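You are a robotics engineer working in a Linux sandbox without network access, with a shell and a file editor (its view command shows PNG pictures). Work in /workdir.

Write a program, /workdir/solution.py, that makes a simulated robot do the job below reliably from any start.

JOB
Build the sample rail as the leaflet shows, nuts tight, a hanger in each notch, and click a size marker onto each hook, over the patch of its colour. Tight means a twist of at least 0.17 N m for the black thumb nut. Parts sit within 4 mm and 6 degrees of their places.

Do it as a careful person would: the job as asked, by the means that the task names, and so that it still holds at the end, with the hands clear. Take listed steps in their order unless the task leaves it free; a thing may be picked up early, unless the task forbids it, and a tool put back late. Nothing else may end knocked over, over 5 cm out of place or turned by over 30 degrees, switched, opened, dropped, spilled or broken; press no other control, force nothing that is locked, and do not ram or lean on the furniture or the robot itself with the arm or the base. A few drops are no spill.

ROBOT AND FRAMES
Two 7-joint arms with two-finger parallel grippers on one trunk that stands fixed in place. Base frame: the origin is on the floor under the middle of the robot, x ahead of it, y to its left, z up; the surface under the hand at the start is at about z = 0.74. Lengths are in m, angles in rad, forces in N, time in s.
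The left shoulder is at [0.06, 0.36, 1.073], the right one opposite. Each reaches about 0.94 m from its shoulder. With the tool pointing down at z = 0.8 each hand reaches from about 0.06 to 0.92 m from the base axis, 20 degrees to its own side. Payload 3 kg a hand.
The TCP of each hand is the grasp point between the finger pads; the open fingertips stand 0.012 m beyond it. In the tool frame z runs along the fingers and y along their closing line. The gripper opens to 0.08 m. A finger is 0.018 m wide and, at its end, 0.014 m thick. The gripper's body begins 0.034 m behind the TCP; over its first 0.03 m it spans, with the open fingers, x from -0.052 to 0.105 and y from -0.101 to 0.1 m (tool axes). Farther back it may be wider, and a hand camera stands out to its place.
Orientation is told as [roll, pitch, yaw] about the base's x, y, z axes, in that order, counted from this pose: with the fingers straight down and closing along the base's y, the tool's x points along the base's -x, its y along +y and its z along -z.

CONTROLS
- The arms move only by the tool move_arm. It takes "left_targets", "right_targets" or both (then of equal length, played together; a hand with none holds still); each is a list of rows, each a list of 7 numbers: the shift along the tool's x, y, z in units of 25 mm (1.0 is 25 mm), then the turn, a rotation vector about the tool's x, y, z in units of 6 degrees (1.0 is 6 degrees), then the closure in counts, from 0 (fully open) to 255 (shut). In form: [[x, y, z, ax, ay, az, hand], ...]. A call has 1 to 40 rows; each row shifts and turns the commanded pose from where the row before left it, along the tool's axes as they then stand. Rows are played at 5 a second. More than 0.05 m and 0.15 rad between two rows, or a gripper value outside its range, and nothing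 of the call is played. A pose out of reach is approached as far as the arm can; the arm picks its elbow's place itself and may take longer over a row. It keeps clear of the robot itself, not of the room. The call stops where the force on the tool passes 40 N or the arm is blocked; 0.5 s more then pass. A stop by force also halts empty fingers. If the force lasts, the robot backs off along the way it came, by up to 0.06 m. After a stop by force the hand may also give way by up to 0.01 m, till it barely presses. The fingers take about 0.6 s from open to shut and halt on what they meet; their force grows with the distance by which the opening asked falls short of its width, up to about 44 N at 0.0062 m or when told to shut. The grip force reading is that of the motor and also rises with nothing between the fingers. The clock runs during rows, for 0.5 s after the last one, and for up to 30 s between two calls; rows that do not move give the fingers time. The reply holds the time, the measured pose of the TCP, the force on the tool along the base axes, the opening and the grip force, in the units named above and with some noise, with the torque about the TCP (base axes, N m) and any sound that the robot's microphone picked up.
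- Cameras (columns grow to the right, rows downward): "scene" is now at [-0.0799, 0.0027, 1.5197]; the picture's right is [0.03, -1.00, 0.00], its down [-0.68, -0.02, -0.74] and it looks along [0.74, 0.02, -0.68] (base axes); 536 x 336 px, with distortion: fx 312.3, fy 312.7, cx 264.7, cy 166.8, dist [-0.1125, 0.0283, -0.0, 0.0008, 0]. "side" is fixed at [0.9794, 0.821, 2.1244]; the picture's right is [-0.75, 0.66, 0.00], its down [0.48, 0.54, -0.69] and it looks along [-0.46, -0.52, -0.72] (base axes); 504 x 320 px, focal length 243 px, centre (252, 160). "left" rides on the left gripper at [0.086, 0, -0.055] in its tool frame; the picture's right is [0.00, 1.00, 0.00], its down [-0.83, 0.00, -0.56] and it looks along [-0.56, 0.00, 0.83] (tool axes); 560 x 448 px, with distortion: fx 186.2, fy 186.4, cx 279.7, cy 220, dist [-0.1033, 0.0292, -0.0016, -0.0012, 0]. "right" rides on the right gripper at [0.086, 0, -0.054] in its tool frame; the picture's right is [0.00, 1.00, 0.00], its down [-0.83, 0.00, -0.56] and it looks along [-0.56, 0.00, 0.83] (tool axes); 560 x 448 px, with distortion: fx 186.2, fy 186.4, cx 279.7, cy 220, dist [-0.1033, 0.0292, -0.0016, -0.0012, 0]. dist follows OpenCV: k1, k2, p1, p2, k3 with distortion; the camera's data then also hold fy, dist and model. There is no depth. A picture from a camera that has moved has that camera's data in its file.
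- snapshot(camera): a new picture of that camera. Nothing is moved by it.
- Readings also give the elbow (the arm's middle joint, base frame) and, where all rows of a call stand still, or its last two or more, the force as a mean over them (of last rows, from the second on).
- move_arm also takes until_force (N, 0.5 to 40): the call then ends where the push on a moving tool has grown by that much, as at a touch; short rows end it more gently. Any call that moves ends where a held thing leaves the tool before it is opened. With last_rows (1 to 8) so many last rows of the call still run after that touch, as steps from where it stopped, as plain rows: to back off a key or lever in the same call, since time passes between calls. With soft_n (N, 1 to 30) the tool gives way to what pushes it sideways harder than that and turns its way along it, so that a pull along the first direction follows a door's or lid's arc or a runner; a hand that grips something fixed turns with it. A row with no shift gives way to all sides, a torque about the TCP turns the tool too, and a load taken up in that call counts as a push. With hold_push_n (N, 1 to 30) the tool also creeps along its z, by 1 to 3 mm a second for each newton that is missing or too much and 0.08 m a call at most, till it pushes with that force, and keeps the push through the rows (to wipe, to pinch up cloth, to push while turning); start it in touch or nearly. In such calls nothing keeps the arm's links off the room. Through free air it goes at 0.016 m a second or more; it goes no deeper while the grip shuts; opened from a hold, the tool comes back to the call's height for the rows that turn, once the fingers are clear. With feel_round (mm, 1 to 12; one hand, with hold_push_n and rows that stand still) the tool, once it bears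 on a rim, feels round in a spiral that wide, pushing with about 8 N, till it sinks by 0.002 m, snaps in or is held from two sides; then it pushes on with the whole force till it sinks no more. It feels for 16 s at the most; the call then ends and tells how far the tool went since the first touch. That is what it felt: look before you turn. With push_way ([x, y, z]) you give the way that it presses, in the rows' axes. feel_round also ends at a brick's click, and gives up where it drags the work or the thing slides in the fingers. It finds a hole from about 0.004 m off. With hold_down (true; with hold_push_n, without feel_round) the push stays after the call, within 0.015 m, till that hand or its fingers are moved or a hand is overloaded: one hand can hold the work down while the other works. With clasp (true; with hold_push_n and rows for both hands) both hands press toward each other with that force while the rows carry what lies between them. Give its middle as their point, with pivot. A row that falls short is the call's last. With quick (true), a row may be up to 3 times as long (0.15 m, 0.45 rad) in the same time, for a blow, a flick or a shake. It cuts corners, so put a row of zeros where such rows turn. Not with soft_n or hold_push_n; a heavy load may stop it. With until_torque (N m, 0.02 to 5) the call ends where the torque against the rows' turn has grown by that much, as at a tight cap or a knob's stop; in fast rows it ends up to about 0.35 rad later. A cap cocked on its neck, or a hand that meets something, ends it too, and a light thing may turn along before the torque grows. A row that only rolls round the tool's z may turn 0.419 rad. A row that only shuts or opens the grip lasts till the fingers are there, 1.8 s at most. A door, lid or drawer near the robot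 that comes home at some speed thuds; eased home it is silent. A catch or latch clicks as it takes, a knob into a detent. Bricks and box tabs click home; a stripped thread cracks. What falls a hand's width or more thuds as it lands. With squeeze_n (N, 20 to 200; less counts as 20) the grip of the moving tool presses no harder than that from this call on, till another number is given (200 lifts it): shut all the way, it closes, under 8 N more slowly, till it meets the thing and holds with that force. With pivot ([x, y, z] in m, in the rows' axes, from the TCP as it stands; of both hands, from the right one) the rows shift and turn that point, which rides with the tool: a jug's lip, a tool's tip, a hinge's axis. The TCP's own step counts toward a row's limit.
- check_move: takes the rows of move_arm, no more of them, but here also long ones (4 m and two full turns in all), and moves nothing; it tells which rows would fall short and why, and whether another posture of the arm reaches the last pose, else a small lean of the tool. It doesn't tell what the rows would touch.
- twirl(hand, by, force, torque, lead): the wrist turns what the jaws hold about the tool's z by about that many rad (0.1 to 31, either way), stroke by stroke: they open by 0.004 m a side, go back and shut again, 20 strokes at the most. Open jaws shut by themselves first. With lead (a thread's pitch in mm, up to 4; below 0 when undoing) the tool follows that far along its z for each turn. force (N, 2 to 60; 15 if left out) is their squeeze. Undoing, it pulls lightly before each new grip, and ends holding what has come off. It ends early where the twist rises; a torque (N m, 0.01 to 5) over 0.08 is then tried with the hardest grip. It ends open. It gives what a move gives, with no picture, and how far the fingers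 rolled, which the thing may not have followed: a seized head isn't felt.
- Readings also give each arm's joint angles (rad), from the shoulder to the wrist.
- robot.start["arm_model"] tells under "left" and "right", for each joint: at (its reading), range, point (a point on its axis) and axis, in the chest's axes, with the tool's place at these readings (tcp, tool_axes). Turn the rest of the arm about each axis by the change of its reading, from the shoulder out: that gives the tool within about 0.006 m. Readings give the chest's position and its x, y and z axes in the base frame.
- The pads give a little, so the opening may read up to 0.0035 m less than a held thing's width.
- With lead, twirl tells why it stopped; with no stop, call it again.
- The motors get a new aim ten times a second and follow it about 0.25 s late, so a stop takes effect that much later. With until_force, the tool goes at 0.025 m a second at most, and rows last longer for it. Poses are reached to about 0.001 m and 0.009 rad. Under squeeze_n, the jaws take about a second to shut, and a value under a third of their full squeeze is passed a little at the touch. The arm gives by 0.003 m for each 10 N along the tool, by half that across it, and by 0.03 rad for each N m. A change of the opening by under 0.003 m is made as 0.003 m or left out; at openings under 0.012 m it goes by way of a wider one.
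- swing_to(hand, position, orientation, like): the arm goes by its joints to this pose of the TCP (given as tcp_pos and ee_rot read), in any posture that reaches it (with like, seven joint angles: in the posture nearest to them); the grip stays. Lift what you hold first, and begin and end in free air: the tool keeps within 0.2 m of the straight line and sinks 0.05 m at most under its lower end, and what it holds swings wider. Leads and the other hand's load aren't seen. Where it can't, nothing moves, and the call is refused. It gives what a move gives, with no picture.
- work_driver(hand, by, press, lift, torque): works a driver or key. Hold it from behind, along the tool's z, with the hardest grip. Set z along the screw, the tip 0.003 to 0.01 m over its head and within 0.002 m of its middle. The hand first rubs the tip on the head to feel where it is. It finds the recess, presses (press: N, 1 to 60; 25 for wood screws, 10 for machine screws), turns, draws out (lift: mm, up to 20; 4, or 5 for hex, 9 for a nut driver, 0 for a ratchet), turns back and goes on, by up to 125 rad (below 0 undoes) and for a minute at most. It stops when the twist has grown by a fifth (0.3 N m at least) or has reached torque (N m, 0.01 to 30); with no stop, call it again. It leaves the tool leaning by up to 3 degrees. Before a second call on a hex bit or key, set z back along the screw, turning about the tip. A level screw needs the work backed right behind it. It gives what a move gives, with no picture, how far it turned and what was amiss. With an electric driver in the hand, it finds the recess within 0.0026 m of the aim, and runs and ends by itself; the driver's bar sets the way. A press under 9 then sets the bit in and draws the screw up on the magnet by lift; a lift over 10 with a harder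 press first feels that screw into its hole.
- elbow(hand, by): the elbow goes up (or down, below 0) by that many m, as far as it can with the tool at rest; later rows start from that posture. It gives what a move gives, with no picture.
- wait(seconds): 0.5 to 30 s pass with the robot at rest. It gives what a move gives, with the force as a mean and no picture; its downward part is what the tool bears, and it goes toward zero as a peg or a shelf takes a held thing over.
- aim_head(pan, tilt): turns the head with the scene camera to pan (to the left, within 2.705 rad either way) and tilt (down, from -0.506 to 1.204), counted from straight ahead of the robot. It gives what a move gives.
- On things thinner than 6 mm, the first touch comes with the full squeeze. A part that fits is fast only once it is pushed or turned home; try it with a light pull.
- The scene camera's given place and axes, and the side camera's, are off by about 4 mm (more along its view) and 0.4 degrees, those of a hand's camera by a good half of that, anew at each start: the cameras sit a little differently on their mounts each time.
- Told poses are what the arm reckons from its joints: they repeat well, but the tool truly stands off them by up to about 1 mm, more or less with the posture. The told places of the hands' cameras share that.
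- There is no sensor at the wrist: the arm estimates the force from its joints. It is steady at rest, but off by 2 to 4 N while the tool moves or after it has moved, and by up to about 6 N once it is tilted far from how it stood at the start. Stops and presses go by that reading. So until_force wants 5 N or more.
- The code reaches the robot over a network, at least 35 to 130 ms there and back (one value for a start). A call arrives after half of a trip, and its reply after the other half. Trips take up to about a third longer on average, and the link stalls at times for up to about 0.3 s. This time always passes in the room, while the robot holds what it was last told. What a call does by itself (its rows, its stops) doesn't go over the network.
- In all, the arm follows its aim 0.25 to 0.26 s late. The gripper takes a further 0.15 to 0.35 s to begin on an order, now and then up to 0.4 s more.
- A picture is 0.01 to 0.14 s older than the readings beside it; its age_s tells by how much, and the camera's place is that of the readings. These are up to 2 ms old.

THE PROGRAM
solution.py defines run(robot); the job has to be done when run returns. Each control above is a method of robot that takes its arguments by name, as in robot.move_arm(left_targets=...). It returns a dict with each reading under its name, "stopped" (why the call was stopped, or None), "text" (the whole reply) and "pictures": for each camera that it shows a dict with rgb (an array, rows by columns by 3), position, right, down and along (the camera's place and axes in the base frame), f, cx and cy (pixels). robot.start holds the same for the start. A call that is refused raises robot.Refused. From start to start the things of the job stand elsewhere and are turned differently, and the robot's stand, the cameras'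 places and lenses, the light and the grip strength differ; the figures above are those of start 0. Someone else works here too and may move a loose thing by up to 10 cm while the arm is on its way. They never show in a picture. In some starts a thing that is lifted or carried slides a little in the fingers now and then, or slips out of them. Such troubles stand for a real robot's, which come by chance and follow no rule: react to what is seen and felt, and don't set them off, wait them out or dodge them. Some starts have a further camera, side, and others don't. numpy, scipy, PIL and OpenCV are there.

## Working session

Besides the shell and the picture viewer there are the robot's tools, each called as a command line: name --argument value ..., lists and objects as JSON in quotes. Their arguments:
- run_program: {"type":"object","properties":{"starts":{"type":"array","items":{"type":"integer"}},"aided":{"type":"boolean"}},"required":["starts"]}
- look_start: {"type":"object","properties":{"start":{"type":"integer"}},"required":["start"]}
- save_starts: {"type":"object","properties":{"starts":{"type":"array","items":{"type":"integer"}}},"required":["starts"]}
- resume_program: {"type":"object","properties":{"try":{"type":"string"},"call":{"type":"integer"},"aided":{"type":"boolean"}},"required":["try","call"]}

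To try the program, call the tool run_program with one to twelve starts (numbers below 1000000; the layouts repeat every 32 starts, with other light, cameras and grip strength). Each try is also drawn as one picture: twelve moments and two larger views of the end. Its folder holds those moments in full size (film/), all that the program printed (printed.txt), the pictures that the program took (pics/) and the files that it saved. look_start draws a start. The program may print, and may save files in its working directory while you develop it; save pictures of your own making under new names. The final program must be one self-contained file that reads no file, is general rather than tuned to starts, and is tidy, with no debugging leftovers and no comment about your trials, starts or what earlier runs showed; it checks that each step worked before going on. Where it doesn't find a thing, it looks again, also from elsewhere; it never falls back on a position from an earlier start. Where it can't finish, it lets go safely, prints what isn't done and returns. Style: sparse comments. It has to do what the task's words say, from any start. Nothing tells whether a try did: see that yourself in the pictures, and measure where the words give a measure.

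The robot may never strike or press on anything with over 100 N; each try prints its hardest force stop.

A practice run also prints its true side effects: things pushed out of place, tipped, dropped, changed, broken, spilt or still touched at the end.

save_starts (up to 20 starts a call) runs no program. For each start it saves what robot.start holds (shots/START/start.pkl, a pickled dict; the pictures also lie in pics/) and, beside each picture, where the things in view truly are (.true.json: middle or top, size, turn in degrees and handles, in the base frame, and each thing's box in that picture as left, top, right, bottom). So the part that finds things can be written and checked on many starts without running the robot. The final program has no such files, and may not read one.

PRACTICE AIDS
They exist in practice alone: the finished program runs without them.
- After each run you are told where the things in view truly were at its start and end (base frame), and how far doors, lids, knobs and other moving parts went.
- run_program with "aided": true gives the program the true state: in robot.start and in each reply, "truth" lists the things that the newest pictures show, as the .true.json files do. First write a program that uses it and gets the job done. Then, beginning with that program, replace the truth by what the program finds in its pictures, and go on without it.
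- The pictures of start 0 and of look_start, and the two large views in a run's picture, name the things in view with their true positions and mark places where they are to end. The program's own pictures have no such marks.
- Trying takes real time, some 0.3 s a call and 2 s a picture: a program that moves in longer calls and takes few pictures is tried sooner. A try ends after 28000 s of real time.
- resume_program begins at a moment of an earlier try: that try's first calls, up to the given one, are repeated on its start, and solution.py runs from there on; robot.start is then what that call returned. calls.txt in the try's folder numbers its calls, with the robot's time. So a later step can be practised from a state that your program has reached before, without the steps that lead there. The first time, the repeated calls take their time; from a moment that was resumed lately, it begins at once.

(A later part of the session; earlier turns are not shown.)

```bash
cd /workdir && sed -n 230,441p src/70_job.py; cat dev/helpers.py; cat tests/all.py tests/force.py
```

```text
            arm.aim = arm.pose
            if stopped:
                break
        self.move(arm, shift(z=HOVER) @ arm.aim, step=20 * MM)
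        if 'rose to the torque' not in str(stopped):
            raise Trouble(f'the nut is not tight: {stopped}')
        return self.accept(arm, nut, flat(*arm.aim[:2, 3], seat, 0), (5 * MM, 5 * MM, 2.5 * MM))

    def notch(self, number):
        """A hanger's pose in a notch; its hook opens away from the patches."""
        return self.done['rail',].pose @ shift(NOTCHES[number], 0, NOTCH_FLOOR) @ turn(Z, 90 * DEG)

    def hang(self, number):
        """Threads a hanger under the rail at a free notch that the arm reaches, and slides it along to its own."""
        rail = self.done['rail',]
        rail_views = self.inspect(self.body.nearer_arm(rail.centre), rail, back=0.08)
        seat = self.notch(number)
        if seated := self.found_seated('hanger', HANGER, seat):
            return seated
        hanger, arm = self.fetch('hanger', seat)
        views = () if hanger.stands else self.inspect(arm, hanger, back=0.1)
        before, others = seat @ shift(-35 * MM, 0, THREADED), self.scene.others(hanger)

        def threading(entry):
            return [entry, entry @ turn(Y, -30 * DEG) @ shift(50 * MM), before]

        def entries(grip):
            tool_at = inv(grip.hold(grip.pose))
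            for k in range(6):
                if not any(('hanger', j) in self.done for j in range(min(k, number), max(k, number) + 1)):
                    entry = self.notch(k) @ shift(-85 * MM, 0, THREADED) @ turn(Y, 30 * DEG)
                    yield 0.1 * abs(k - number) + self.tightness([threading(entry)[1] @ tool_at], grip.width, others), entry

        arm, entry = self.pick(hanger, hook_grips(hanger), entries, views, [shift(z=8 * MM) @ seat, before], frame_grips(hanger))
        self.travel(arm, entry @ inv(arm.hold), 0)
        way_in = threading(entry)
        try:
            self.move(arm, *(pose @ inv(arm.hold) for pose in way_in), step=25 * MM, rest=2)
            self.scene.refine(rail, [*rail_views, self.check_hold(arm)])
            self.hook_on(arm, self.notch(number))
        except Trouble:
            if arm.gap > 1 * MM:
                arm.move(*(pose @ inv(arm.hold) for pose in (seat @ shift(-6 * MM, 0, THREADED), *way_in[::-1])), step=15 * MM)
            raise
        self.release(arm)
        return self.accept(arm, hanger, seat, 6 * MM)

    def hook_on(self, arm, seat):
        self.bring(arm, seat @ shift(-25 * MM, 0, THREADED))
        way = [seat @ shift(x * MM, 0, z) @ inv(arm.hold) for x, z in ((-6, THREADED), (0, 15 * MM), (0, 8 * MM))]
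        if arm.move(*way, step=4 * MM, until_force=8):
            if distance(arm.pose, way[-1]) > 7 * MM or arm.gap < 1 * MM:
                raise Trouble('the hanger does not go into its notch')
            arm.move(shift(z=1 * MM) @ arm.pose)

    def free_spots(self, arm, marker):
        """Places on the table or the board where a leaning hand can set a marker down and take it again."""
        room, others, spots = Shape([drum(30, 2, 30)], step=6), self.scene.others(marker), []
        low, high = self.scene.the('board').centre[1] - 0.1, self.scene.the('rack').centre[1]
        for place in Grid((self.scene.front + 0.06, low), (0.85, high), 0.025).at(TABLE).reshape(-1, 3):
            levels = self.scene.support(place + box((-22, 22), (-22, 22), (0,)) * MM)
            place[2] += levels.max()
            if 0.45 < arm.range_to(place) < 0.76 and not np.ptp(levels) and clearance([(room, frame(place))], others) > 1 * MM:
                spots.append(place)
        tools = [tool_pose(place + Z * 15 * MM, heading(place - arm.chain.shoulder), pitch * DEG) for place in spots for pitch in (-30, 0, 40)]
        costs = self.awkwardness(arm, tools) + [self.tightness([tool], 0.04, others) for tool in tools] if tools else []
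        costs = np.minimum(costs, 4).reshape(-1, 3) @ (2, 2, 1) + [2 * np.linalg.norm(place - marker.centre) for place in spots]
        return [spots[k] for k in np.argsort(costs)[:15:3]]

    def turnings(self, grip, spots, most_left):
        """Poses to let a marker go in, so that at most so many quarter turns are left to stand it up, with their costs."""
        hold, attitudes = grip.hold(grip.pose), []
        for tilt in range(-30, 51, 5):
            tool = tool_pose((0, 0, 0), 0, tilt * DEG)
            topple = np.arccos(np.abs((tool @ hold)[2, :3]).max().clip(0, 1)) / DEG
            if topple < 26 and turns_left(tool @ hold) <= most_left:
                lowest = bounds([(MARKER, tool @ hold), *gripper(tool, grip.opening)[:2]])[:, 0, 2]
                fall = (lowest[0] - lowest.min()) / (3 * MM)
                attitudes.append(((topple / 15) ** 2 + (tilt / 50) ** 2 + fall ** 2, shift(z=1 * MM - lowest.min()) @ tool @ hold))
        yaw = heading(grip.pose[:3, 1]) - 90 * DEG
        return [(cost + 0.1 * rank + 0.3 * spin ** 2, flat(*spot, yaw + spin) @ attitude)
                for cost, attitude in sorted(attitudes, key=lambda a: a[0])[:2]
                for rank, spot in enumerate(spots) for spin in np.arange(-180, 180, 30) * DEG]

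    def turn_up(self, arm, marker, views):
        """Gives a marker a quarter turn toward upright, or else moves it to where the next step can be done."""
        def grips(depths=(6.5, 2.5)):
            return [grip for depth in depths for grip in bar_grips(marker, [((0, 0, 2), 3 - depth / 2.2)], MARKER_FACES, depth,
                                                                   [(t, (t / 45) ** 2) for t in range(-30, 51, 10)])]

        def upward(grip):
            return self.turnings(grip, spots, left - 1)

        spots, left = self.free_spots(arm, marker), turns_left(marker.pose)
        if any(self.choose(hand, grips(), upward)[1] for hand in self.body.arms):
            return self.set_down(*self.pick(marker, grips(), upward, views))
        lying, places = marker.pose, []
        up = max([*lying[:3, :3].T, *-lying[:3, :3].T], key=lambda axis: axis[2])
        for spot, yaw in itertools.product(spots, range(0, 360, 45)):
            marker.pose = flat(*spot[:2], 0, yaw * DEG) @ resting(MARKER, frame(axes=aligning(up, Z) @ lying[:3, :3]), spot[2] - TABLE)
            cost = self.choose(arm, grips([6.5]), upward)[0] if left else 0
            if cost < np.inf:
                places.append((cost, marker.pose))
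            if yaw == 315 and len(places) > 3:
                break
        marker.pose = lying
        return self.set_down(*self.pick(marker, grips(), lambda grip: places, views))

    def mark(self, number):
        hanger, colour = self.done['hanger', number], self.scene.patches[number]

        def seat():
            return flat(*apply(hanger.pose, Z * MARKER_SEAT), heading(hanger.pose[:3, 0]))

        def goals(grip):
            return spun(seat(), 2, grip.width / 0.012)

        if seated := self.found_seated(colour, MARKER, seat()):
            self.tap(self.body.nearer_arm(seated.centre), seated)
            return seated
        for _ in range(6):
            marker, arm = self.fetch(colour, seat())
            views = self.inspect(arm, marker)
            grips = bar_grips(marker, [((0, 0, 0), 0)], MARKER_FACES[:2], 6.5, tilts(-40, 40, 20))
            grips = [g for g in grips if g.hold(g.pose)[2, 2] < -np.cos(22 * DEG)]
            if any(self.choose(hand, grips, goals)[1] for hand in self.body.arms):
                break
            self.turn_up(arm, marker, views)
        else:
            raise Trouble('the marker does not come to stand upright')
        hook_views = self.inspect(arm, hanger, hanger.pose[:3, 3], 45 * MM)
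        arm, goal = self.pick(marker, grips, goals, views)
        self.travel(arm, shift(z=35 * MM) @ goal @ inv(arm.hold))
        flip = inv(seat()) @ goal
        self.scene.refine(hanger, [*hook_views, self.check_hold(arm)])
        self.body.heard = ''
        goal = self.insert(arm, seat() @ flip, MARKER_ENTRY)
        self.press(arm, goal @ inv(arm.hold), 19)
        self.release(arm, 30 * MM)
        arm.open()
        self.accept(arm, marker, seat())
        if 'snap' not in self.body.heard:
            self.tap(arm, marker)
        if 'snap' not in self.body.heard:
            raise Missing(marker)
        return marker

    def tap(self, arm, marker):
        """Presses a marker home with the shut fingertips."""
        top = marker.centre + Z * (MARKER.half[2] + 12 * MM)
        tools = [tool_pose(top, heading(marker.pose[:3, 0]) + yaw * DEG, pitch * DEG) for yaw in range(0, 360, 90) for pitch in (0, -10, 10)]
        tool = tools[np.argmin(self.awkwardness(arm, tools) + [0, 1, 1] * 4)]
        arm.open(0)
        self.travel(arm, shift(z=20 * MM) @ tool)
        self.body.heard = ''
        self.press(arm, tool, 31)
        self.move(arm, self.lifted(arm, arm.aim), step=20 * MM)
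        arm.open()

    def press(self, arm, tool, force):
        """Presses down at about this tool pose till a snap is heard or the force is reached, then eases off."""
        if 'snap' not in self.body.heard:
            arm.move(shift(z=-1 * MM) @ tool, step=2.5 * MM, until_force=8)
        for _ in range(14):
            missing = force - arm.reading('ft_force')[2]
            if 'snap' in self.body.heard or missing < 1:
                break
            if arm.move(shift(z=-np.clip(missing / 2.5, 1, 2.5) * MM) @ arm.aim, rest=1):
                break
        arm.move(arm.pose, step=5 * MM)

    def straighten(self, number):
        """Centres a nut over its socket between the fingers, which do not squeeze it. Returns whether it was off."""
        foot, nut = self.scene.the('foot'), self.done['nut', number]
        arm = self.body.nearer_arm(nut.centre)
        self.scene.refine(foot, self.inspect(arm, nut, back=45 * MM))
        along, across, height = apply(inv(foot.pose), nut.centre)
        if abs(across) < 1.5 * MM:
            return False
        place, yaw = apply(foot.pose, (along, -np.sign(across) * MM, height)), heading(foot.pose[:3, 0])
        self.straddle(arm, place, min(yaw, yaw + np.pi, key=lambda yaw: self.awkwardness(arm, [tool_pose(place, yaw)])[0]))
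        arm.open(0.026)
        arm.open(0.038)
        self.move(arm, self.lifted(arm, arm.aim), step=20 * MM)
        return True

    def review(self):
        """Sets the posts upright, and looks whether all hangers and markers still sit as they should."""
        for _ in range(3):
            if not sum(map(self.straighten, SOCKETS)):
                break
        first, second = (self.done['nut', number].centre for number in SOCKETS)
        rail = self.done['rail',]
        rail.pose = flat(*(first + second)[:2] / 2, RAIL_HEIGHT, heading(second - first))
        arm = self.body.nearer_arm(rail.centre)
        self.look_at(arm, rail.centre, 0, 0.08)
        for number in range(6):
            hanger = self.accept(arm, self.done['hanger', number], self.notch(number), 6 * MM)
            self.accept(arm, self.done['marker', number], hanger.pose @ shift(z=MARKER_SEAT), 3 * MM)


def run(robot):
    job = Job(robot)
    job.build()
    for _ in range(3):
        try:
            job.recover()
            break
        except Trouble as trouble:
            print('Clearing the hands -', trouble)
    if job.to_do():
        print('Not done:', ', '.join(' '.join(map(str, step)) for step in job.to_do()))
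import pickle,glob,time,traceback,os
TRUTHS=open('truths.pkl','wb'); LOG=open('log.txt','w',buffering=1); J=[None]; CALLS=[0]; PICS=[0]; G=globals()
def log(*a): print(f'{J[0].body.readings["time"]:.0f}#{CALLS[0]}p{PICS[0]}',*a,file=LOG)
def fmt(T): return '%s %s'%(np.round(T[:3,3]*1e3,1).tolist(),np.round(Rotation.from_matrix(T[:3,:3]).as_euler('xyz',degrees=True),1).tolist())
def ftool(a,T):
    l,s=a.lean_and_spin(T); return f'{a.side[0]}{np.round(T[:3,3]*1e3).astype(int).tolist()} lean{np.round(l[:2]/DEG).astype(int).tolist()} spin{s/DEG:.0f}'
KEY=dict(rail='notched',hanger='small')
def cmp(t,pose=None):
    pose=t.pose if pose is None else pose; c=apply(pose,t.shape.middle)
    me=f'y{heading(pose[:3,0])/DEG:.1f} t{np.arccos(np.clip(pose[2,2],-1,1))/DEG:.1f}'
    T=[q for q in J[0].body.readings.get('truth',[]) if KEY.get(t.name,t.name) in q['name']]
    if not T: return f'{t.name} {np.round(c*1e3,1).tolist()} {me}'
    q=min(T,key=lambda q:np.linalg.norm(c-q['centre']))
    return f"{t.name} {np.round(c*1e3).astype(int).tolist()} err{np.round((c-q['centre'])*1e3,1).tolist()} {me} /y{q['yaw']:.0f} t{q['tilt']}"
def wrapm(cls,name):
    def deco(f):
        old=getattr(cls,name); setattr(cls,name,lambda self,*a,**k:f(old,self,*a,**k))
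    return deco
@wrapm(Body,'call')
def _(old,self,name,**k):
    r=old(self,name,**k); CALLS[0]+=1; PICS[0]+=name=='snapshot'
    if name=='snapshot' and 'truth' in r: pickle.dump((CALLS[0],PICS[0],k['camera'],r['truth']),TRUTHS); TRUTHS.flush()
    if name=='elbow': log('  elbow',k,r['stopped'])
    if name=='swing_to': log('  swing',k['hand'],r[k['hand']+'_joint angles'])
    odd=[l[:170] for l in r['text'].split('\n') if l.startswith(('heard','stopped')) or 'out of reach' in l]
    if name=='twirl': log('  twirl',r['fingers rolled'],r['strokes'],r['stopped'],odd,np.round(r[k['hand']+'_tcp_pos'],4))
    elif k.get('feel_round'): log(name,[l for l in r['text'].split('\n') if not l.startswith(('chest','head','left_j','right_j','left_e','right_e'))],r['stopped'])
    elif odd: log('  ',odd,[r[h+'_ft_force'] for h in('left','right') if h+'_targets' in k])
    return r
DEPTH=[0]
for nm in('refit','refine'):
    @wrapm(Scene,nm)
    def _(old,self,t,v,*a,nm=nm):
        DEPTH[0]+=1
        try: s=old(self,t,v,*a)
        finally: DEPTH[0]-=1
        if not DEPTH[0]: log(' ',nm,len(v),f's{s:.2f}',f'c{t.certainty:.1f}'*(t.name in COLOURS),cmp(t))
        return s
@wrapm(Scene,'update')
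def _(old,self,*a):
    old(self,*a); log('survey',round(self.front,3),*[f'{t.name[:4]}{np.round(t.centre*1e3).astype(int).tolist()}' for t in self.things if not t.built and t.name!='clutter'])
@wrapm(Worker,'check_hold')
def _(old,self,arm):
    h=arm.hold; v=old(self,arm); d=arm.hold@inv(h); m=arm.held.shape.middle
    log('  hold',np.round(GAIN,2),f'gap{arm.gap*1e3:.1f} d{np.round((apply(arm.hold,arm.grip.point)-apply(h,arm.grip.point))*1e3,1).tolist()}{np.round(rotvec(d)/DEG,1).tolist()}',cmp(arm.held,v.tool@arm.hold),'| before',cmp(arm.held,v.tool@h).split('err')[-1].split(' y')[0]); return v
@wrapm(Worker,'pick')
def _(old,self,t,*a,**k):
    t0=time.process_time(); arm,goal=old(self,t,*a,**k); g=arm.grip; log('  picked',g.axis.round(1),(g.point*1e3).round(),f'tilt{g.tilt/DEG:.0f}','->',ftool(arm,goal@inv(arm.hold)),f'cpu{time.process_time()-t0:.1f}'); return arm,goal
@wrapm(Worker,'hold_out')
def _(old,self,t,*a):
    t0=time.process_time(); log('  handover',t.name,fmt(t.pose)); h=old(self,t,*a); log('  held out',ftool(h,h.pose),fmt(t.pose),f'cpu{time.process_time()-t0:.1f}'); return h
@wrapm(Job,'straighten')
def _(old,self,n):
    r=old(self,n); log('  straighten',n,r,np.round(apply(inv(self.scene.the('foot').pose),self.done['nut',n].centre)*1e3,1)); return r
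@wrapm(Worker,'grasp')
def _(old,self,arm,*a):
    old(self,arm,*a); log('  grasp',f'gap{arm.gap*1e3:.1f}',arm.reading('gripper_force'),ftool(arm,arm.pose))
@wrapm(Worker,'insert')
def _(old,self,arm,goal,e):
    r=old(self,arm,goal,e); log('  insert',np.round((r-goal)[:2,3]*1e3,1),np.round((arm.pose@arm.hold-goal)[:3,3]*1e3,1),arm.reading('ft_force'),arm.reading('wrist_torque')); return r
@wrapm(Job,'press')
def _(old,self,arm,tool,f):
    old(self,arm,tool,f); log('  press',f,np.round((arm.pose-tool)[:3,3]*1e3,1),arm.reading('ft_force'),self.body.heard)
@wrapm(Floorplan,'plan')
def _(old,self,p):
    m,f=old(self,p); log(' plan',round(f,1),[(int(e),round(d*1e3),round(a/DEG)) for e,d,a in m]); return m,f
class Pk(pickle.Pickler):
    def persistent_id(s,o):
        if o is J[0].body.robot: return 'robot'
        if isinstance(o,(Shape,type)): return next((k for k,v in G.items() if v is o),None)
@wrapm(Job,'perform')
def _(old,self,step):
    if step==('review',) and any(v is None for v in self.done.values()):
        if all(self.done['nut',n] for n in SOCKETS): [self.straighten(n) for n in(1,2,1,2)]
        self.done[step]=None; return
    if not WANT(step): self.done[step]=None; return
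    self.body.call('wait',seconds=0.5); self.body.readings.pop('pictures',None)
    with open(f'state_{self.body.readings["time"]:.1f}.pkl','wb') as f: Pk(f).dump((self,CALLS[0]))
    log('==',*step,f'cpu{time.process_time():.0f}',[round(float(a.reading('joint angles')[2]),1) for a in self.body.arms])
    BEFORE(self,step); old(self,step)
def BEFORE(job,step): pass
def skip(step):
    job=J[0]; log('!! SKIP',*step); TROUBLES.append(f'SKIP {step}')
    if step[0] in('foot','post','rail'): raise Fatal()
    job.done[step]=None
    if step[0]=='nut': job.done['tight nut',step[1]]=None
    if step[0]=='hanger': job.done['marker',step[1]]=None
class Fatal(Exception): pass
FAILS=collections.Counter()
def print(*a,_p=print,**k):
    if not k and len(a)>2 and isinstance(a[-1],Trouble):
        log('!!',*a); TROUBLES.append(' '.join(map(str,a)).replace('the ','').replace('arm was stopped: stopped in ','')[:60]); lost(a)
    else: _p(*a,**k)
TROUBLES=[]
def lost(a):
    b=J[0].body; arm=next((x for x in b.arms if x.held),None)
    if arm and ('left the tool' in str(a[-1]) or arm.gap<1e-3):
        b.call('wait',seconds=1.5); b.snapshot('scene'); n=KEY.get(arm.held.name,arm.held.name)
        log('  DROP',arm.held.name,'from',fmt(arm.held.pose),'at',fmt(arm.pose@arm.hold),'truth',[(np.round(np.array(q['centre'])*1e3).astype(int).tolist(),q['yaw'],q['tilt']) for q in b.readings.get('truth',[]) if n in q['name'] and (n!='small' or q['tilt']>12)])
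    FAILS[a[:-2]]+=2 if 'to be seen' in str(a[-1]) or 'no grip' in str(a[-1]) else 1
    if FAILS[a[:-2]]>=GIVE_UP[0]: skip(a[:-2])
GIVE_UP=[5]
def judge(job):
    T={}
    def gather():
        for q in job.body.readings.get('truth',[]): T[q['name'],*np.round(np.array(q['centre'])/0.004).tolist()]=q
    job.body.snapshot('scene'); gather()
    for a in job.body.arms: a.look(); gather()
    T=list(T.values())
    if not T: return
    pickle.dump(T,open('end_truth.pkl','wb'))
    get=lambda n:[q for q in T if n in q['name']]
    r=(get('notched') or get('foot'))[0]; f=get('foot')[0]
    yaw=f['yaw']*DEG; back=inv(flat(*f['centre'][:2],0,yaw)); loc=lambda q:apply(back,q['centre'])*1e3
    bad=[]; worst=dict(pos=0,ang=0)
    def chk(name,cands,want,ang,zt=4):
        if not cands: bad.append(name+' unseen'); return
        q=min(cands,key=lambda q:np.linalg.norm(loc(q)-want)); e=loc(q)-want
        a=abs(wrap(q['yaw']-f['yaw']-ang[0],ang[1])) if ang else 0; t=min(q['tilt'],180-q['tilt']) if 'nut' in name else q['tilt']
        log('  judge',name,e.round(1),round(a),t)
        if np.linalg.norm(e)>4 or abs(e[2])>zt or a>5 or t>5: bad.append(f'{name}{e.round(0).tolist()}a{a:.0f}t{t}')
        else: worst['pos']=max(worst['pos'],round(np.linalg.norm(e),1)); worst['ang']=max(worst['ang'],round(a),t)
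    for x in(-148,148): chk('post',get('post'),(x,0,842),(0,90)); chk('nut',get('nut'),(x,0,929),None,0.9)
    chk('rail',get('notched'),(0,0,918),(0,180))
    for k,c in enumerate(COLOURS):
        chk(f'hanger{k}',get('small'),(NOTCHES[k]*1e3,0,872),(90,360)); chk(c,get(c),(NOTCHES[k]*1e3,0,940),(90,180))
    print('JUDGE',bad[:4] or 'OK',worst,len(TROUBLES),[t for t in TROUBLES if 'left' not in t][-3:])
def resumed(robot):
    for f in glob.glob(f'/workdir/runs/*/state_{robot.start["time"]:.1f}.pkl'):
        u=pickle.Unpickler(open(f,'rb')); u.persistent_load=lambda k:robot if k=='robot' else G[k]; job,n=u.load()
        if all(np.allclose(job.body.readings[k],robot.start[k],atol=6e-4) for k in('left_tcp_pos','right_tcp_pos')): CALLS[0]=n; patch(job); return job
def patch(job):
    for a in job.body.arms: a.__dict__.setdefault('opening',.08*(1-a.__dict__.get('closure',0)/255))
    S=job.scene
    if S.things and not any(t.name=='pegs' for t in S.things): S.things.append(Thing('pegs',PEGS,S.the('rack').pose))
RESURVEY=[0]; FORCE={}; COUNT=[None]; RNG=[]
@wrapm(Worker,'take')
def _(old,self,arm,g,*a):
    if not RNG: RNG.append(np.random.default_rng(int(abs(self.scene.the('foot').home[1,3])*1e6)))
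    kind='marker' if g.thing.shape is MARKER else g.thing.name; step=self.to_do()[0]; COUNT[0]=None
    old(self,arm,g,*a)
    if not FAILS[step] and RNG[0].random()<FORCE.get(kind,0): COUNT[0]=int(RNG[0].integers(2,34))
@wrapm(Arm,'play')
def _(old,self,poses,**k):
    if COUNT[0] is None or not self.held or k: return old(self,poses,**k)
    if COUNT[0]>=len(poses): COUNT[0]-=len(poses); return old(self,poses)
    n,COUNT[0]=COUNT[0],None; call=Body.call
    def dropping(b,name,**kw):
        for r in kw[self.side+'_targets'][n:]: r[6]=int(255*(1-(self.grip.width+.012)/.08))
        return call(b,name,**kw)
    Body.call=dropping
    try: old(self,(poses+poses[-1:]*3)[:n+4])
    finally: Body.call=call
    self.opening=0.0; old(self,[self.aim]*2); log('  forced'); return 'forced: left the tool'
def WANT(step): return True
def run(robot):
    J[0]=job=resumed(robot) or Job(robot)
    try:
        if job.scene.things and not RESURVEY[0]: job.survey=lambda:job.__dict__.pop('survey')
        try: job.build()
        except Fatal: pass
        if job.to_do(): print('Not done:',job.to_do()[:1])
        job.recover(); log('end',f'cpu{time.process_time():.0f}'); judge(job)
    except Exception: log(traceback.format_exc()); print(traceback.format_exc()[-600:])

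FORCE.update(hanger=0.35)
```

```bash
cd /workdir && cat dev/ed.py dev/replay.py dev/smoke.py dev/dry.py dev/build.py; ls runs runs/*021* | head -60
```

```text
def sub(f,a,b,n=1):
    f='/workdir/'+(f if '/' in f else {'g':'src/10_geometry.py','v':'src/20_views.py','f':'src/25_finding.py','a':'src/30_arms.py','s':'src/40_scene.py','h':'src/50_handling.py','p':'src/60_foot.py','j':'src/70_job.py','d':'dev/helpers.py'}[f])
    s=open(f).read(); assert s.count(a)>=1,(f,a); open(f,'w').write(s.replace(a,b) if n==0 else s.replace(a,b,n))
def between(f,a,z,b):
    """replaces from the start of a up to (not including) z"""
    g='/workdir/'+(f if '/' in f else {'g':'src/10_geometry.py','v':'src/20_views.py','f':'src/25_finding.py','a':'src/30_arms.py','s':'src/40_scene.py','h':'src/50_handling.py','p':'src/60_foot.py','j':'src/70_job.py','d':'dev/helpers.py'}[f])
    s=open(g).read(); i=s.index(a); k=s.index(z,i+len(a)) if z else len(s); open(g,'w').write(s[:i]+b+s[k:])
"""replay.py RUN TIME [N]: the next N steps of a saved state, with the dry robot"""
from dry import *
class U(pickle.Unpickler):
    def persistent_load(s,k): return None if k=='robot' else G[k]
def revive(run,t):
    f=min(glob.glob(f'/workdir/runs/{run}/state_*.pkl'),key=lambda f:abs(float(f.split('_')[-1][:-4])-t)); old=U(open(f,'rb')).load()[0]
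    rb=Robot(0); job=Job(rb); job.scene,job.done,job.failed=old.scene,old.done,old.failed; rb.r.update({k:v for k,v in old.body.readings.items() if k not in('text','stopped')}); job.body.readings.update(rb.r)
    for a,b in zip(job.body.arms,old.body.arms): a.chain,a.aim=b.chain,b.aim
    for t in job.scene.things: t.__dict__={**Thing(t.name,t.shape,t.pose).__dict__,**t.__dict__}
    rb.chain={a.side:a.chain for a in job.body.arms}; return job
if __name__=='__main__':
    V[0]=1; explain(); job=revive(sys.argv[1],float(sys.argv[2]))
    for k in range(int(sys.argv[3]) if sys.argv[3:] else 1):
        try: job.perform(job.to_do()[0])
        except Trouble as e: print('!!',e); break
"""runs solution.py against a kinematic dummy (pictures never change): catches plain Python errors"""
import pickle,runpy,os,json,numpy as np,sys
from scipy.spatial.transform import Rotation as R
os.makedirs('/workdir/tmp/smoke',exist_ok=True); os.chdir('/workdir/tmp/smoke')
D=np.diag([-1.,1,-1])
class Robot:
    class Refused(Exception): pass
    def __init__(s):
        s.start=pickle.load(open('/workdir/shots/0/start.pkl','rb')); s.r={k:v for k,v in s.start.items() if k!='pictures'}; s.r.update(text='',stopped=None); s.n=0
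        s.r['truth']=json.load(open('/workdir/shots/0/pics/000_scene.true.json'))['things']
    def rep(s,**k):
        s.n+=1; s.r['time']+=1
        if s.n>int(sys.argv[1] if sys.argv[1:] else 60): raise s.Refused('enough')
        return dict(s.r,**k)
    def move_arm(s,**k):
        for h in('left','right'):
            for row in k.get(h+'_targets',[]):
                M=R.from_euler('xyz',s.r[h+'_ee_rot']).as_matrix()@D
                s.r[h+'_tcp_pos']=(np.array(s.r[h+'_tcp_pos'])+M@np.array(row[:3])*.025).tolist()
                s.r[h+'_ee_rot']=R.from_matrix(M@R.from_rotvec(np.radians(row[3:6])*6).as_matrix()@D).as_euler('xyz').tolist()
                s.r[h+'_finger_gap']=.08*(1-row[6]/255)
        return s.rep()
    def snapshot(s,camera): return s.rep(pictures={camera:s.start['pictures'][camera]})
    def wait(s,seconds): return s.rep()
runpy.run_path('/workdir/solution.py')['run'](Robot())
if os.path.exists('log.txt'): print(''.join(l[:160]+'\n'*(len(l)>160) for l in open('log.txt').readlines()[-8:]))
"""dry.py START...: the whole job with perfect vision and plain kinematics"""
import sys,types,copy,warnings; warnings.simplefilter("ignore"); sys.path.insert(0,'/workdir/dev')
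from sv import *
from tr import truth
import sv
def named(T,n): return [t for t in T if n in t['name']]
class Robot:
    class Refused(Exception): pass
    def __init__(s,i):
        s.start=pickle.load(open(f'/workdir/shots/{i}/start.pkl','rb')); s.r={k:v for k,v in s.start.items() if k!='pictures'}; s.r.update(text='heard: snap',stopped=None); s.block={}; s.chain={}
    def put(s,h,p,M):
        s.r[h+'_tcp_pos']=list(p); s.r[h+'_ee_rot']=Rotation.from_matrix(M@TOOL_DOWN).as_euler('xyz').tolist()
        c=s.chain[h]; room,q,_=c.solve([frame(p,M)]); s.r[h+'_joint angles']=q[0]; s.r[h+'_elbow']=c.forward(q)[1][0,3]
        if room[0]<-0.1: LOG.append(f'unreach {h} {np.round(p,3)} {room[0]:.2f}')
    def move_arm(s,**k):
        for h in('left','right'):
            if h+'_targets' not in k: continue
            p=np.array(s.r[h+'_tcp_pos']); M=Rotation.from_euler('xyz',s.r[h+'_ee_rot']).as_matrix()@TOOL_DOWN
            for row in k[h+'_targets']:
                assert np.linalg.norm(row[:3])<=2.0 and np.linalg.norm(row[3:6])*6*DEG<=0.15,row
                p=p+M@np.array(row[:3])*.025; M=M@rot(np.radians(row[3:6])*6); s.r['time']+=.2
                s.r[h+'_finger_gap']=max(.08*(1-row[6]/255),s.block.get(h,0))
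            s.put(h,p,M)
        s.r['time']+=.6; return dict(s.r)
    def swing_to(s,hand,position,orientation,like): s.put(hand,position,TOOL_DOWN); return dict(s.r)
    def elbow(s,**k): return dict(s.r)
    def twirl(s,**k): return dict(s.r,stopped='rose to the torque')
    def snapshot(s,camera): return dict(s.r,pictures={camera:s.start['pictures'][camera]})
LOG=[]; G=sv.__dict__; REALFIT=fit
G['fit']=lambda shape,start,*a,**k:(start,0.8)
G['camera_mount']=lambda *a:np.eye(4)
Arm.look=lambda s:types.SimpleNamespace(tool=s.pose,blocks=[])
def settle(S,t):
    axes=np.r_[t.pose[:3,:3].T,-t.pose[:3,:3].T]; up=axes[axes[:,2].argmax()]; p=turned_about(t.centre,aligning(up,Z),t.pose)
    t.pose=shift(z=TABLE+S.support(t.centre)-bounds([(t.shape,p)])[0,0,2])@p
def refit(S,t,v,*a):
    return 0.8
Scene.refit=Scene.refine=refit; Scene.update=lambda *a:None
def wrapm(cls,name):
    def deco(f):
        old=getattr(cls,name); setattr(cls,name,lambda self,*a,**k:f(old,self,*a,**k))
    return deco
@wrapm(Worker,'grasp')
def _(old,s,arm,g,*a):
    s.body.robot.block[arm.side]=g.width; old(s,arm,g,*a); N[g.thing.name if g.thing.shape is not MARKER else 'marker']+=1
@wrapm(Worker,'release')
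def _(old,s,arm,*a):
    s.body.robot.block[arm.side]=0; t=arm.held; old(s,arm,*a)
    if t.shape is MARKER and t.centre[2]<.78: settle(s.scene,t)
def ftool(a,T):
    l,s=a.lean_and_spin(T); return f'{a.side[0]}{np.round(T[:3,3]*1e3).astype(int).tolist()} lean{np.round(l[:2]/DEG).astype(int).tolist()} spin{s/DEG:.0f}'
@wrapm(Worker,'pick')
def _(old,s,t,*a,**k):
    t0=time.process_time(); arm,goal=old(s,t,*a,**k); g=arm.grip
    if V[0]: print('  picked',t.name,g.axis.round(1),f'tilt{g.tilt/DEG:.0f}',ftool(arm,arm.pose),'->',ftool(arm,goal@inv(arm.hold)),f'cpu{time.process_time()-t0:.1f}')
    return arm,goal
@wrapm(Worker,'hold_out')
def _(old,s,t,*a):
    h=old(s,t,*a); N['handover']+=1
    if V[0]: print('  held out',ftool(h,h.pose),show(t.pose))
    return h
@wrapm(Worker,'travel')
def _(old,s,arm,goal,*a):
    w=arm.held and s.route(arm,goal)
    if w:
        TOP.append((arm.held.shape is MARKER and goal[2,3]<.85,max(p[2,3] for p in w)))
        if V[0]: print(f'  carry top{TOP[-1][1]*1e3:.0f}')
    old(s,arm,goal,*a)
N=collections.Counter(); V=[0]; TOP=[]
FRONT={}
def make(i):
    T=truth(i); rb=Robot(i); job=Job(rb); rb.chain={a.side:a.chain for a in job.body.arms}; S=job.scene; A=lambda n,sh,p:S.things.append(Thing(n,sh,p)); rng=np.random.default_rng(i)
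    t=named(T,'foot')[0]; A('foot',FOOT,flat(*t['centre'][:2],TABLE,t['yaw']*DEG))
    t=max(named(T,'post'),key=lambda t:t['centre'][1]); B=flat(*t['centre'][:2],TABLE,wrap(t['yaw']+90,180)*DEG)@shift(.041,-.030); A('board',BOARD,B)
    for k in(0,1): A('post',POST,B@shift(-.041,.030-.0475*k,-TABLE)@resting(POST,LYING,RIB_TOP))
    H=named(T,'small'); y=np.median([h['yaw'] for h in H])*DEG; c=min(H,key=lambda h:h['centre'][1])['centre']; A('rack',RACK,flat(*c[:2],TABLE,y)@shift(0,2.5*HANGER_PITCH))
    A('pegs',PEGS,S.the('rack').pose)
    for p in S.slots: A('hanger',HANGER,p)
    t=named(T,'notched')[0]; A('rail',RAIL,flat(*t['centre'][:2],0,t['yaw']*DEG)@resting(RAIL,turn(X,t['tilt']*DEG),RIB_TOP if t['centre'][2]>.76 else BOARD_TOP))
    def lean(t,sh,p):
        c=[turned_about(p[:3,3],rot(a*(t['tilt']%90 if t['tilt']%90<45 else 90-t['tilt']%90)*DEG),p) for a in (B[:3,:3]@rot(Z*k*np.pi/4)@X for k in range(8))]
        return max(c,key=lambda q:clearance([(sh,shift(z=.03)@q)],[(BOARD,shift(z=.03)@B)]))
    for t in named(T,'nut'): A('nut',NUT,lean(t,NUT,flat(*t['centre'],0)))
    for c in COLOURS:
        for t in named(T,c)[:1]: A(c,MARKER,lean(t,MARKER,flat(*t['centre'],t['yaw']*DEG)@turn(X,np.round(t['tilt']/90)*np.pi/2)))
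    G['fit']=REALFIT; S.find_front([View(rb.start['pictures'][k]) for k in('left','right','scene')]); G['fit']=lambda shape,start,*a,**k:(start,0.8)
    A('leaflet',LEAFLET,shift(S.front+.403,.03,TABLE)@turn(Y,29*DEG)); A('clutter',CLUTTER,shift(S.front+.403,.03,TABLE)); S.patches=list(COLOURS)
    for n in PARTS:
        while S.lacks(n):
            p=B@flat(rng.uniform(-.15,.15),rng.uniform(-.09,-.03),0,rng.uniform(0,7))@shift(z=-TABLE)@resting(*((NUT,np.eye(4)) if n=='nut' else (MARKER,ON_SIDE)),BOARD_TOP)
            if clearance([(MARKER,shift(z=.02)@p)],[(t.shape,shift(z=.02)@t.pose) for t in S.things if t.name!='board'])>.012: A(n,NUT if n=='nut' else MARKER,p)
    return job
@wrapm(Worker,'look_at')
def _(old,s,arm,point,turned,back=.055):
    try: return old(s,arm,point,turned,back)
    except Trouble:
        if V[0]:
            p=frame(point,rot(Z*heading(point-arm.chain.shoulder)))@tool_pose(Z*back,turned*DEG); room,q,f=arm.chain.solve([p])
            print('  look',ftool(arm,p),room,q,s.awkwardness(arm,[p]),clearance(arm.pieces(p),s.obstacles(arm)),clearance([(FOREARM,f[0])],s.obstacles(arm)))
        raise
TRIES=G['TRIES']=3
@wrapm(Job,'perform')
def _(old,s,step):
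    if V[0]: print('==',*step)
    old(s,step)
if __name__=='__main__':
    V[0]='v' in sys.argv
    for i in [int(a) for a in sys.argv[1:] if a!='v']:
        N.clear(); TOP.clear(); LOG.clear(); t0=time.process_time(); job=make(i); job.build(); F=job.scene.the('foot').pose
        low=[t[1] for t in TOP if t[0]]
        print(i,'left',job.to_do()[:1],'n',N['foot'],sum(N.values())-N['foot'],'foot',np.round(F[:2,3],2),round(heading(F[:3,0])/DEG),'top',round(max(low,default=0),2),f't{job.body.readings["time"]:.0f} cpu{time.process_time()-t0:.0f}',LOG[:1],flush=True)
        if not job.to_do(): pickle.dump({'things':[(t.name,t.pose,t.built) for t in job.scene.things]},open(f'/workdir/tmp/dry{i}.pkl','wb'))
def why(s,thing,grips,goals,also=()):
    S=s.scene; print(' why',thing.name,show(thing.pose),len(grips)); C=collections.Counter()
    for arm in s.body.arms:
        aw=s.awkwardness(arm,[g.pose for g in grips]) if grips else []
        for g,a in zip(grips,aw):
            if a==np.inf: C[arm.side,'pick reach']+=1; continue
            c=[(clearance(gripper(g.pose,g.opening),[(t.shape,t.pose)]),t.name) for t in S.things if t is not thing]; c=min(c)
            if c[0]<-.0005: C[arm.side,'pick hits','table' if clearance(gripper(g.pose,g.opening),[(NUT,shift(z=3))])<=c[0] else c[1]]+=1; C['best']=max(C.get('best',-99),round(c[0]*1e3,1)); continue
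            T=[p@inv(g.hold(g.pose)) for _,p in goals(g)]
            if not T: C[arm.side,'no goals']+=1; continue
            w=s.awkwardness(arm,T)
            C[arm.side,'goal reach' if w.min()==np.inf else 'goal tight' if min(s.tightness([t],g.opening,S.others(thing)) for t,x in zip(T,w) if x<np.inf)==np.inf else 'other']+=1
    print('  ',dict(C))
def explain():
    @wrapm(Worker,'pick')
    def _(old,s,t,grips,goals,views=(),also=(),aids=()):
        try: return old(s,t,grips,goals,views,also,aids)
        except Trouble as e:
            if 'no grip' in str(e): why(s,t,grips,goals,also)
            raise
    @wrapm(Worker,'travel')
    def _(old,s,arm,goal,*a):
        try: return old(s,arm,goal,*a)
        except Trouble:
            print(' route',arm.held and arm.held.name,ftool(arm,arm.aim),'->',ftool(arm,goal)); O=s.obstacles(arm)
            for h in(0.95,1.04,1.13):
                up,over=s.raised(arm,arm.aim,h),s.raised(arm,goal,h)
                for nm,a,b in(('up',arm.aim,up),('across',up,over),('down',over,goal)):
                    P=arm.way(a,b,.015,.1); r,q,f=arm.chain.solve(P)
                    print('   ',h,nm,f'room{r.min():.2f} jump{np.abs(np.diff(q,axis=0)).max(initial=0):.1f} tool{min(clearance(arm.pieces(p),O) for p in P)*1e3:.0f} fore{min(clearance([(FOREARM,x)],O) for x in f)*1e3:.0f}',end=';')
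                print()
            raise
"""build.py [test.py]: solution.py from src/*.py (+ dev helpers and a test); without a test the #dev lines are stripped"""
import sys,glob
src=''.join(open(f).read() for f in sorted(glob.glob('/workdir/src/*.py')))
if len(sys.argv)>1: src+='\n\n'+open('/workdir/dev/helpers.py').read()+''.join('\n\n'+open(f).read() for f in sys.argv[1:])
else: src=''.join(l for l in src.splitlines(True) if not l.rstrip().endswith('#dev'))
compile(src,'solution.py','exec'); open('/workdir/solution.py','w').write(src); print(len(src.splitlines()),'lines')
runs:
014_start0
014_start10
014_start11
014_start20
014_start25
014_start26
014_start3
014_start4
014_start5
014_start7
015_start11
015_start7
016_start11
018_start101
018_start96
018_start98
019_start101
019_start130
019_start131
019_start132
019_start134
019_start135
019_start136
019_start137
019_start138
019_start140
019_start141
019_start96
020_start160
020_start162
020_start164
020_start165
020_start170
020_start173
020_start177
020_start180
020_start182
020_start185
020_start187
020_start190
021_start192
021_start193
021_start203
021_start205
021_start206
021_start207
021_start208
021_start210
021_start211
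021_start213
021_start215
021_start216

runs/021_start192:
calls.txt
end_truth.pkl
film
film.png
log.txt
```

```bash
cd /workdir && for r in 205 216 208 215; do echo "=== $r"; grep -n -B7 -A3 -E "not between|something is in the way|foot is not where|no grip" runs/021_start$r/log.txt | cut -c1-230 | head -24; done; echo; grep -n -A6 DROP runs/021_start206/log.txt | cut -c1-250 | tail -12
```

```text
=== 205
102-855#303p67   DROP hanger from [783.0, 323.2, 863.5] [0.0, 0.0, 17.0] at [776.7, 263.2, 947.4] [-3.6, -3.7, 43.8] truth [([819, 241, 755], 26.0, 100)]
103-882#319p72 survey 0.547 foot[663, 26, 760] leaf[1037, 4, 870] boar[761, -279, 748] rack[769, 376, 744] pegs[769, 376, 757] hang[776, 359, 813] hang[764, 393, 812] hang[753, 427, 812] hang[743, 462, 813] hang[819, 242, 756] yel
104-899#320p72 == hanger 1 cpu70 [0.0, -0.2]
105-905#324p74   refit 2 s0.52  rail [662, 27, 918] err[-0.5, 0.2, 0.1] y88.8 t0.0 /y89 t1
106-913#328p76   refit 2 s0.63  hanger [820, 243, 758] err[0.7, 1.9, 2.9] y26.3 t103.4 /y26 t100
107-913#328p76   handover hanger [840.9, 197.5, 745.9] [103.5, 5.5, 26.3]
108-947#331p77   refine 3 s0.64  hanger [820, 243, 758] err[1.1, 2.0, 2.5] y26.3 t103.0 /y26 t100
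109:953#335p77 !! hanger 1 - the hanger is not between the pads
110-975#349p82 survey 0.547 foot[663, 26, 760] leaf[1037, 4, 870] boar[761, -279, 748] rack[769, 376, 744] pegs[769, 376, 757] hang[776, 359, 812] hang[764, 393, 812] hang[753, 427, 812] hang[743, 462, 813] hang[818, 242, 756] yel
111-990#350p82 == hanger 1 cpu114 [0.1, -0.1]
112-998#354p83   elbow {'hand': 'left', 'by': 0.017080915396983087} None
--
145-1149#427p96   swing right [0.099, -0.452, -0.408, 2.471, -0.201, 1.096, -0.183]
146-1163#436p100 survey 0.547 foot[663, 26, 760] leaf[1037, 4, 870] boar[761, -279, 748] rack[769, 376, 744] pegs[769, 376, 757] hang[765, 393, 813] hang[753, 428, 813] hang[743, 462, 812] hang[798, -46, 750] yell[789, -351, 763] 
147-1180#437p100 == hanger 2 cpu160 [0.1, -0.3]
148-1188#441p101   elbow {'hand': 'left', 'by': 0.016518978896901126} None
149-1189#443p102   refit 2 s0.50  rail [665, 27, 918] err[0.6, -0.0, 0.0] y89.0 t0.0 /y89 t0
150-1200#448p104   refit 2 s0.68  hanger [798, -46, 749] err[0.6, 2.2, 1.6] y168.3 t91.3 /y168 t93
151-1200#448p104   handover hanger [787.1, -96.2, 747.4] [-91.3, -2.3, 168.3]
152:1200#448p104 !! hanger 2 - no grip on the hanger will do
153-1208#451p104   swing right [0.115, -0.454, -0.421, 2.471, -0.208, 1.1, -0.175]
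154-1210#453p104   swing right [0.115, -0.454, -0.421, 2.471, -0.208, 1.1, -0.175]
155-1213#456p105   swing right [0.115, -0.454, -0.421, 2.471, -0.208, 1.098, -0.175]
156-1228#465p109 survey 0.547 foot[663, 26, 760] leaf[1037, 4, 870] boar[761, -279, 748] rack[769, 376, 744] pegs[769, 376, 757] hang[765, 393, 812] hang[753, 428, 812] hang[743, 462, 813] hang[798, -46, 749] yell[790, -352, 762] 
=== 216
211-1510#609p137   refine 1 s0.72 c1.0 orange [659, -62, 938] err[1.4, -0.2, -1.8] y177.6 t0.8 /y177 t0
212-1511#610p137 == marker 2 cpu179 [0.2, -0.1]
213-1520#614p139   refit 2 s0.71 c0.0 red [833, -433, 756] err[-0.2, -1.1, 0.0] y-178.2 t90.0 /y-178 t90
214-1522#616p140   refit 3 s0.72 c0.0 red [833, -433, 756] err[0.1, -0.9, 0.0] y-178.4 t90.0 /y-178 t90
215-1522#616p140   refit 3 s0.75 c0.3 blue [880.7, -430.8, 756.0] y123.1 t90.0
216-1533#619p141   refine 4 s0.68 c0.0 red [833, -433, 756] err[0.2, -1.1, 0.0] y-178.1 t90.0 /y-178 t90
217-1536#621p141    ["stopped in row 7 (right hand): the force on the tool changed by as much as was asked; the commanded pose now lies on the row's line, as far along as the tool got"] [[0.5, -2.1, 1.6]]
218:1536#621p141 !! marker 2 - something is in the way to the red
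219-1561#635p146 survey 0.548 foot[660, -3, 760] leaf[1045, -83, 870] boar[755, -329, 748] rack[767, 300, 744] pegs[767, 300, 757] red[834, -432, 755] purp[675, -404, 756] blue[883, -431, 755] gree[733, -447, 749]
220-1572#636p146 == marker 2 cpu195 [0.1, 0.1]
221-1580#640p148   refit 2 s0.70 c0.0 red [833, -433, 756] err[-0.2, -1.1, 0.0] y2.2 t90.0 /y-178 t90
=== 208
1-24#15p5 survey 0.549 foot[736, -58, 759] leaf[1044, -55, 870] boar[774, -358, 748] rack[731, 279, 744] pegs[731, 279, 757] hang[761, 195, 811] hang[750, 229, 811] hang[739, 263, 811] hang[727, 298, 811] hang[703, 366, 812] hang[
2-43#16p5 == foot cpu20 [-0.3, -0.1]
3-43#16p5  plan 3.6 [(1, 0, -14), (-1, 0, -42)]
4-52#19p6   refine 1 s0.08  foot [736, -58, 759] err[-58.3, 18.9, 0.5] y133.4 t0.0 /y133 t0
5:52#19p6 !! foot - the foot is not where it should be
6-73#33p11 survey 0.549 foot[795, -78, 759] leaf[1044, -55, 870] boar[774, -358, 748] rack[731, 279, 744] pegs[731, 279, 757] hang[761, 195, 811] hang[750, 229, 811] hang[739, 263, 811] hang[727, 298, 811] hang[703, 365, 812] hang
7-90#34p11 == foot cpu38 [-0.3, -0.0]
8-90#34p11  plan 3.4 [(1, 24, 0), (1, 0, 38), (1, 54, 0), (1, 0, -52), (-1, 0, -38)]
=== 215
128-1057#390p85 !! hanger 1 - the left arm was stopped: forced: left the tool
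129-1059#392p86   DROP hanger from [731.0, 222.5, 863.8] [-0.1, -0.0, -7.1] at [733.3, 93.2, 1099.2] [-12.1, -3.2, 70.0] truth [([701, 155, 767], 56.0, 87)]
130-1085#408p91 survey 0.547 foot[654, -17, 760] leaf[1046, -55, 870] boar[754, -379, 748] rack[738, 276, 744] pegs[738, 276, 757] hang[741, 293, 813] hang[737, 257, 813] hang[746, 328, 812] hang[750, 364, 812] hang[701, 155, 769]
131-1101#409p91 == hanger 1 cpu122 [-0.3, 0.1]
132-1108#413p93   refit 2 s0.60  rail [657, -16, 917] err[0.6, -0.2, -0.7] y84.4 t0.0 /y84 t0
133-1120#418p95   refit 2 s0.76  hanger [701, 154, 767] err[0.4, -0.8, 0.4] y56.2 t86.7 /y56 t87
134-1120#418p95   handover hanger [658.5, 182.5, 770.3] [-86.7, -5.8, 56.2]
135:1120#418p95 !! hanger 1 - no grip on the hanger will do
136-1171#432p100 survey 0.547 foot[654, -17, 760] leaf[1046, -55, 870] boar[754, -379, 748] rack[738, 276, 744] pegs[738, 276, 757] hang[741, 293, 813] hang[737, 257, 813] hang[745, 328, 812] hang[751, 364, 812] hang[701, 155, 769
137-1188#433p100 == hanger 1 cpu214 [0.0, -0.0]
138-1196#437p102   refit 2 s0.60  rail [657, -16, 917] err[0.9, -0.3, -0.9] y84.4 t0.0 /y84 t0

81-594#249p60   refit 2 s0.64  post [656, 134, 842] err[-0.0, -0.6, 0.2] y87.1 t0.3 /y-2 t0
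82-609#254p62   refit 2 s0.54  nut [708, -261, 749] err[0.3, -0.3, 2.8] y1.2 t14.5 /y0 t180
83-616#257p62   elbow {'hand': 'right', 'by': 0.022542514919548395} None
84-617#259p63   refine 3 s0.53  nut [707, -261, 749] err[-0.6, -0.4, 2.8] y0.9 t14.5 /y0 t180
--
118:1003#349p78   DROP hanger from [721.9, 191.5, 863.1] [0.1, 0.0, -11.1] at [724.6, 122.9, 1098.3] [-3.4, -5.7, 31.0] truth [([642, 164, 808], -6.0, 15)]
119-1016#356p79 !! hanger 0 - there is no clear way for the left arm
120-1022#361p80 !! hanger 0 - there is no clear way for the left arm
121-1028#366p81 !! hanger 0 - there is no clear way for the left arm
122-1034#371p82 !! hanger 0 - there is no clear way for the left arm
123-1034#371p82 !! SKIP hanger 0
124-1042#376p83 !! hanger 1 - there is no clear way for the left arm
```

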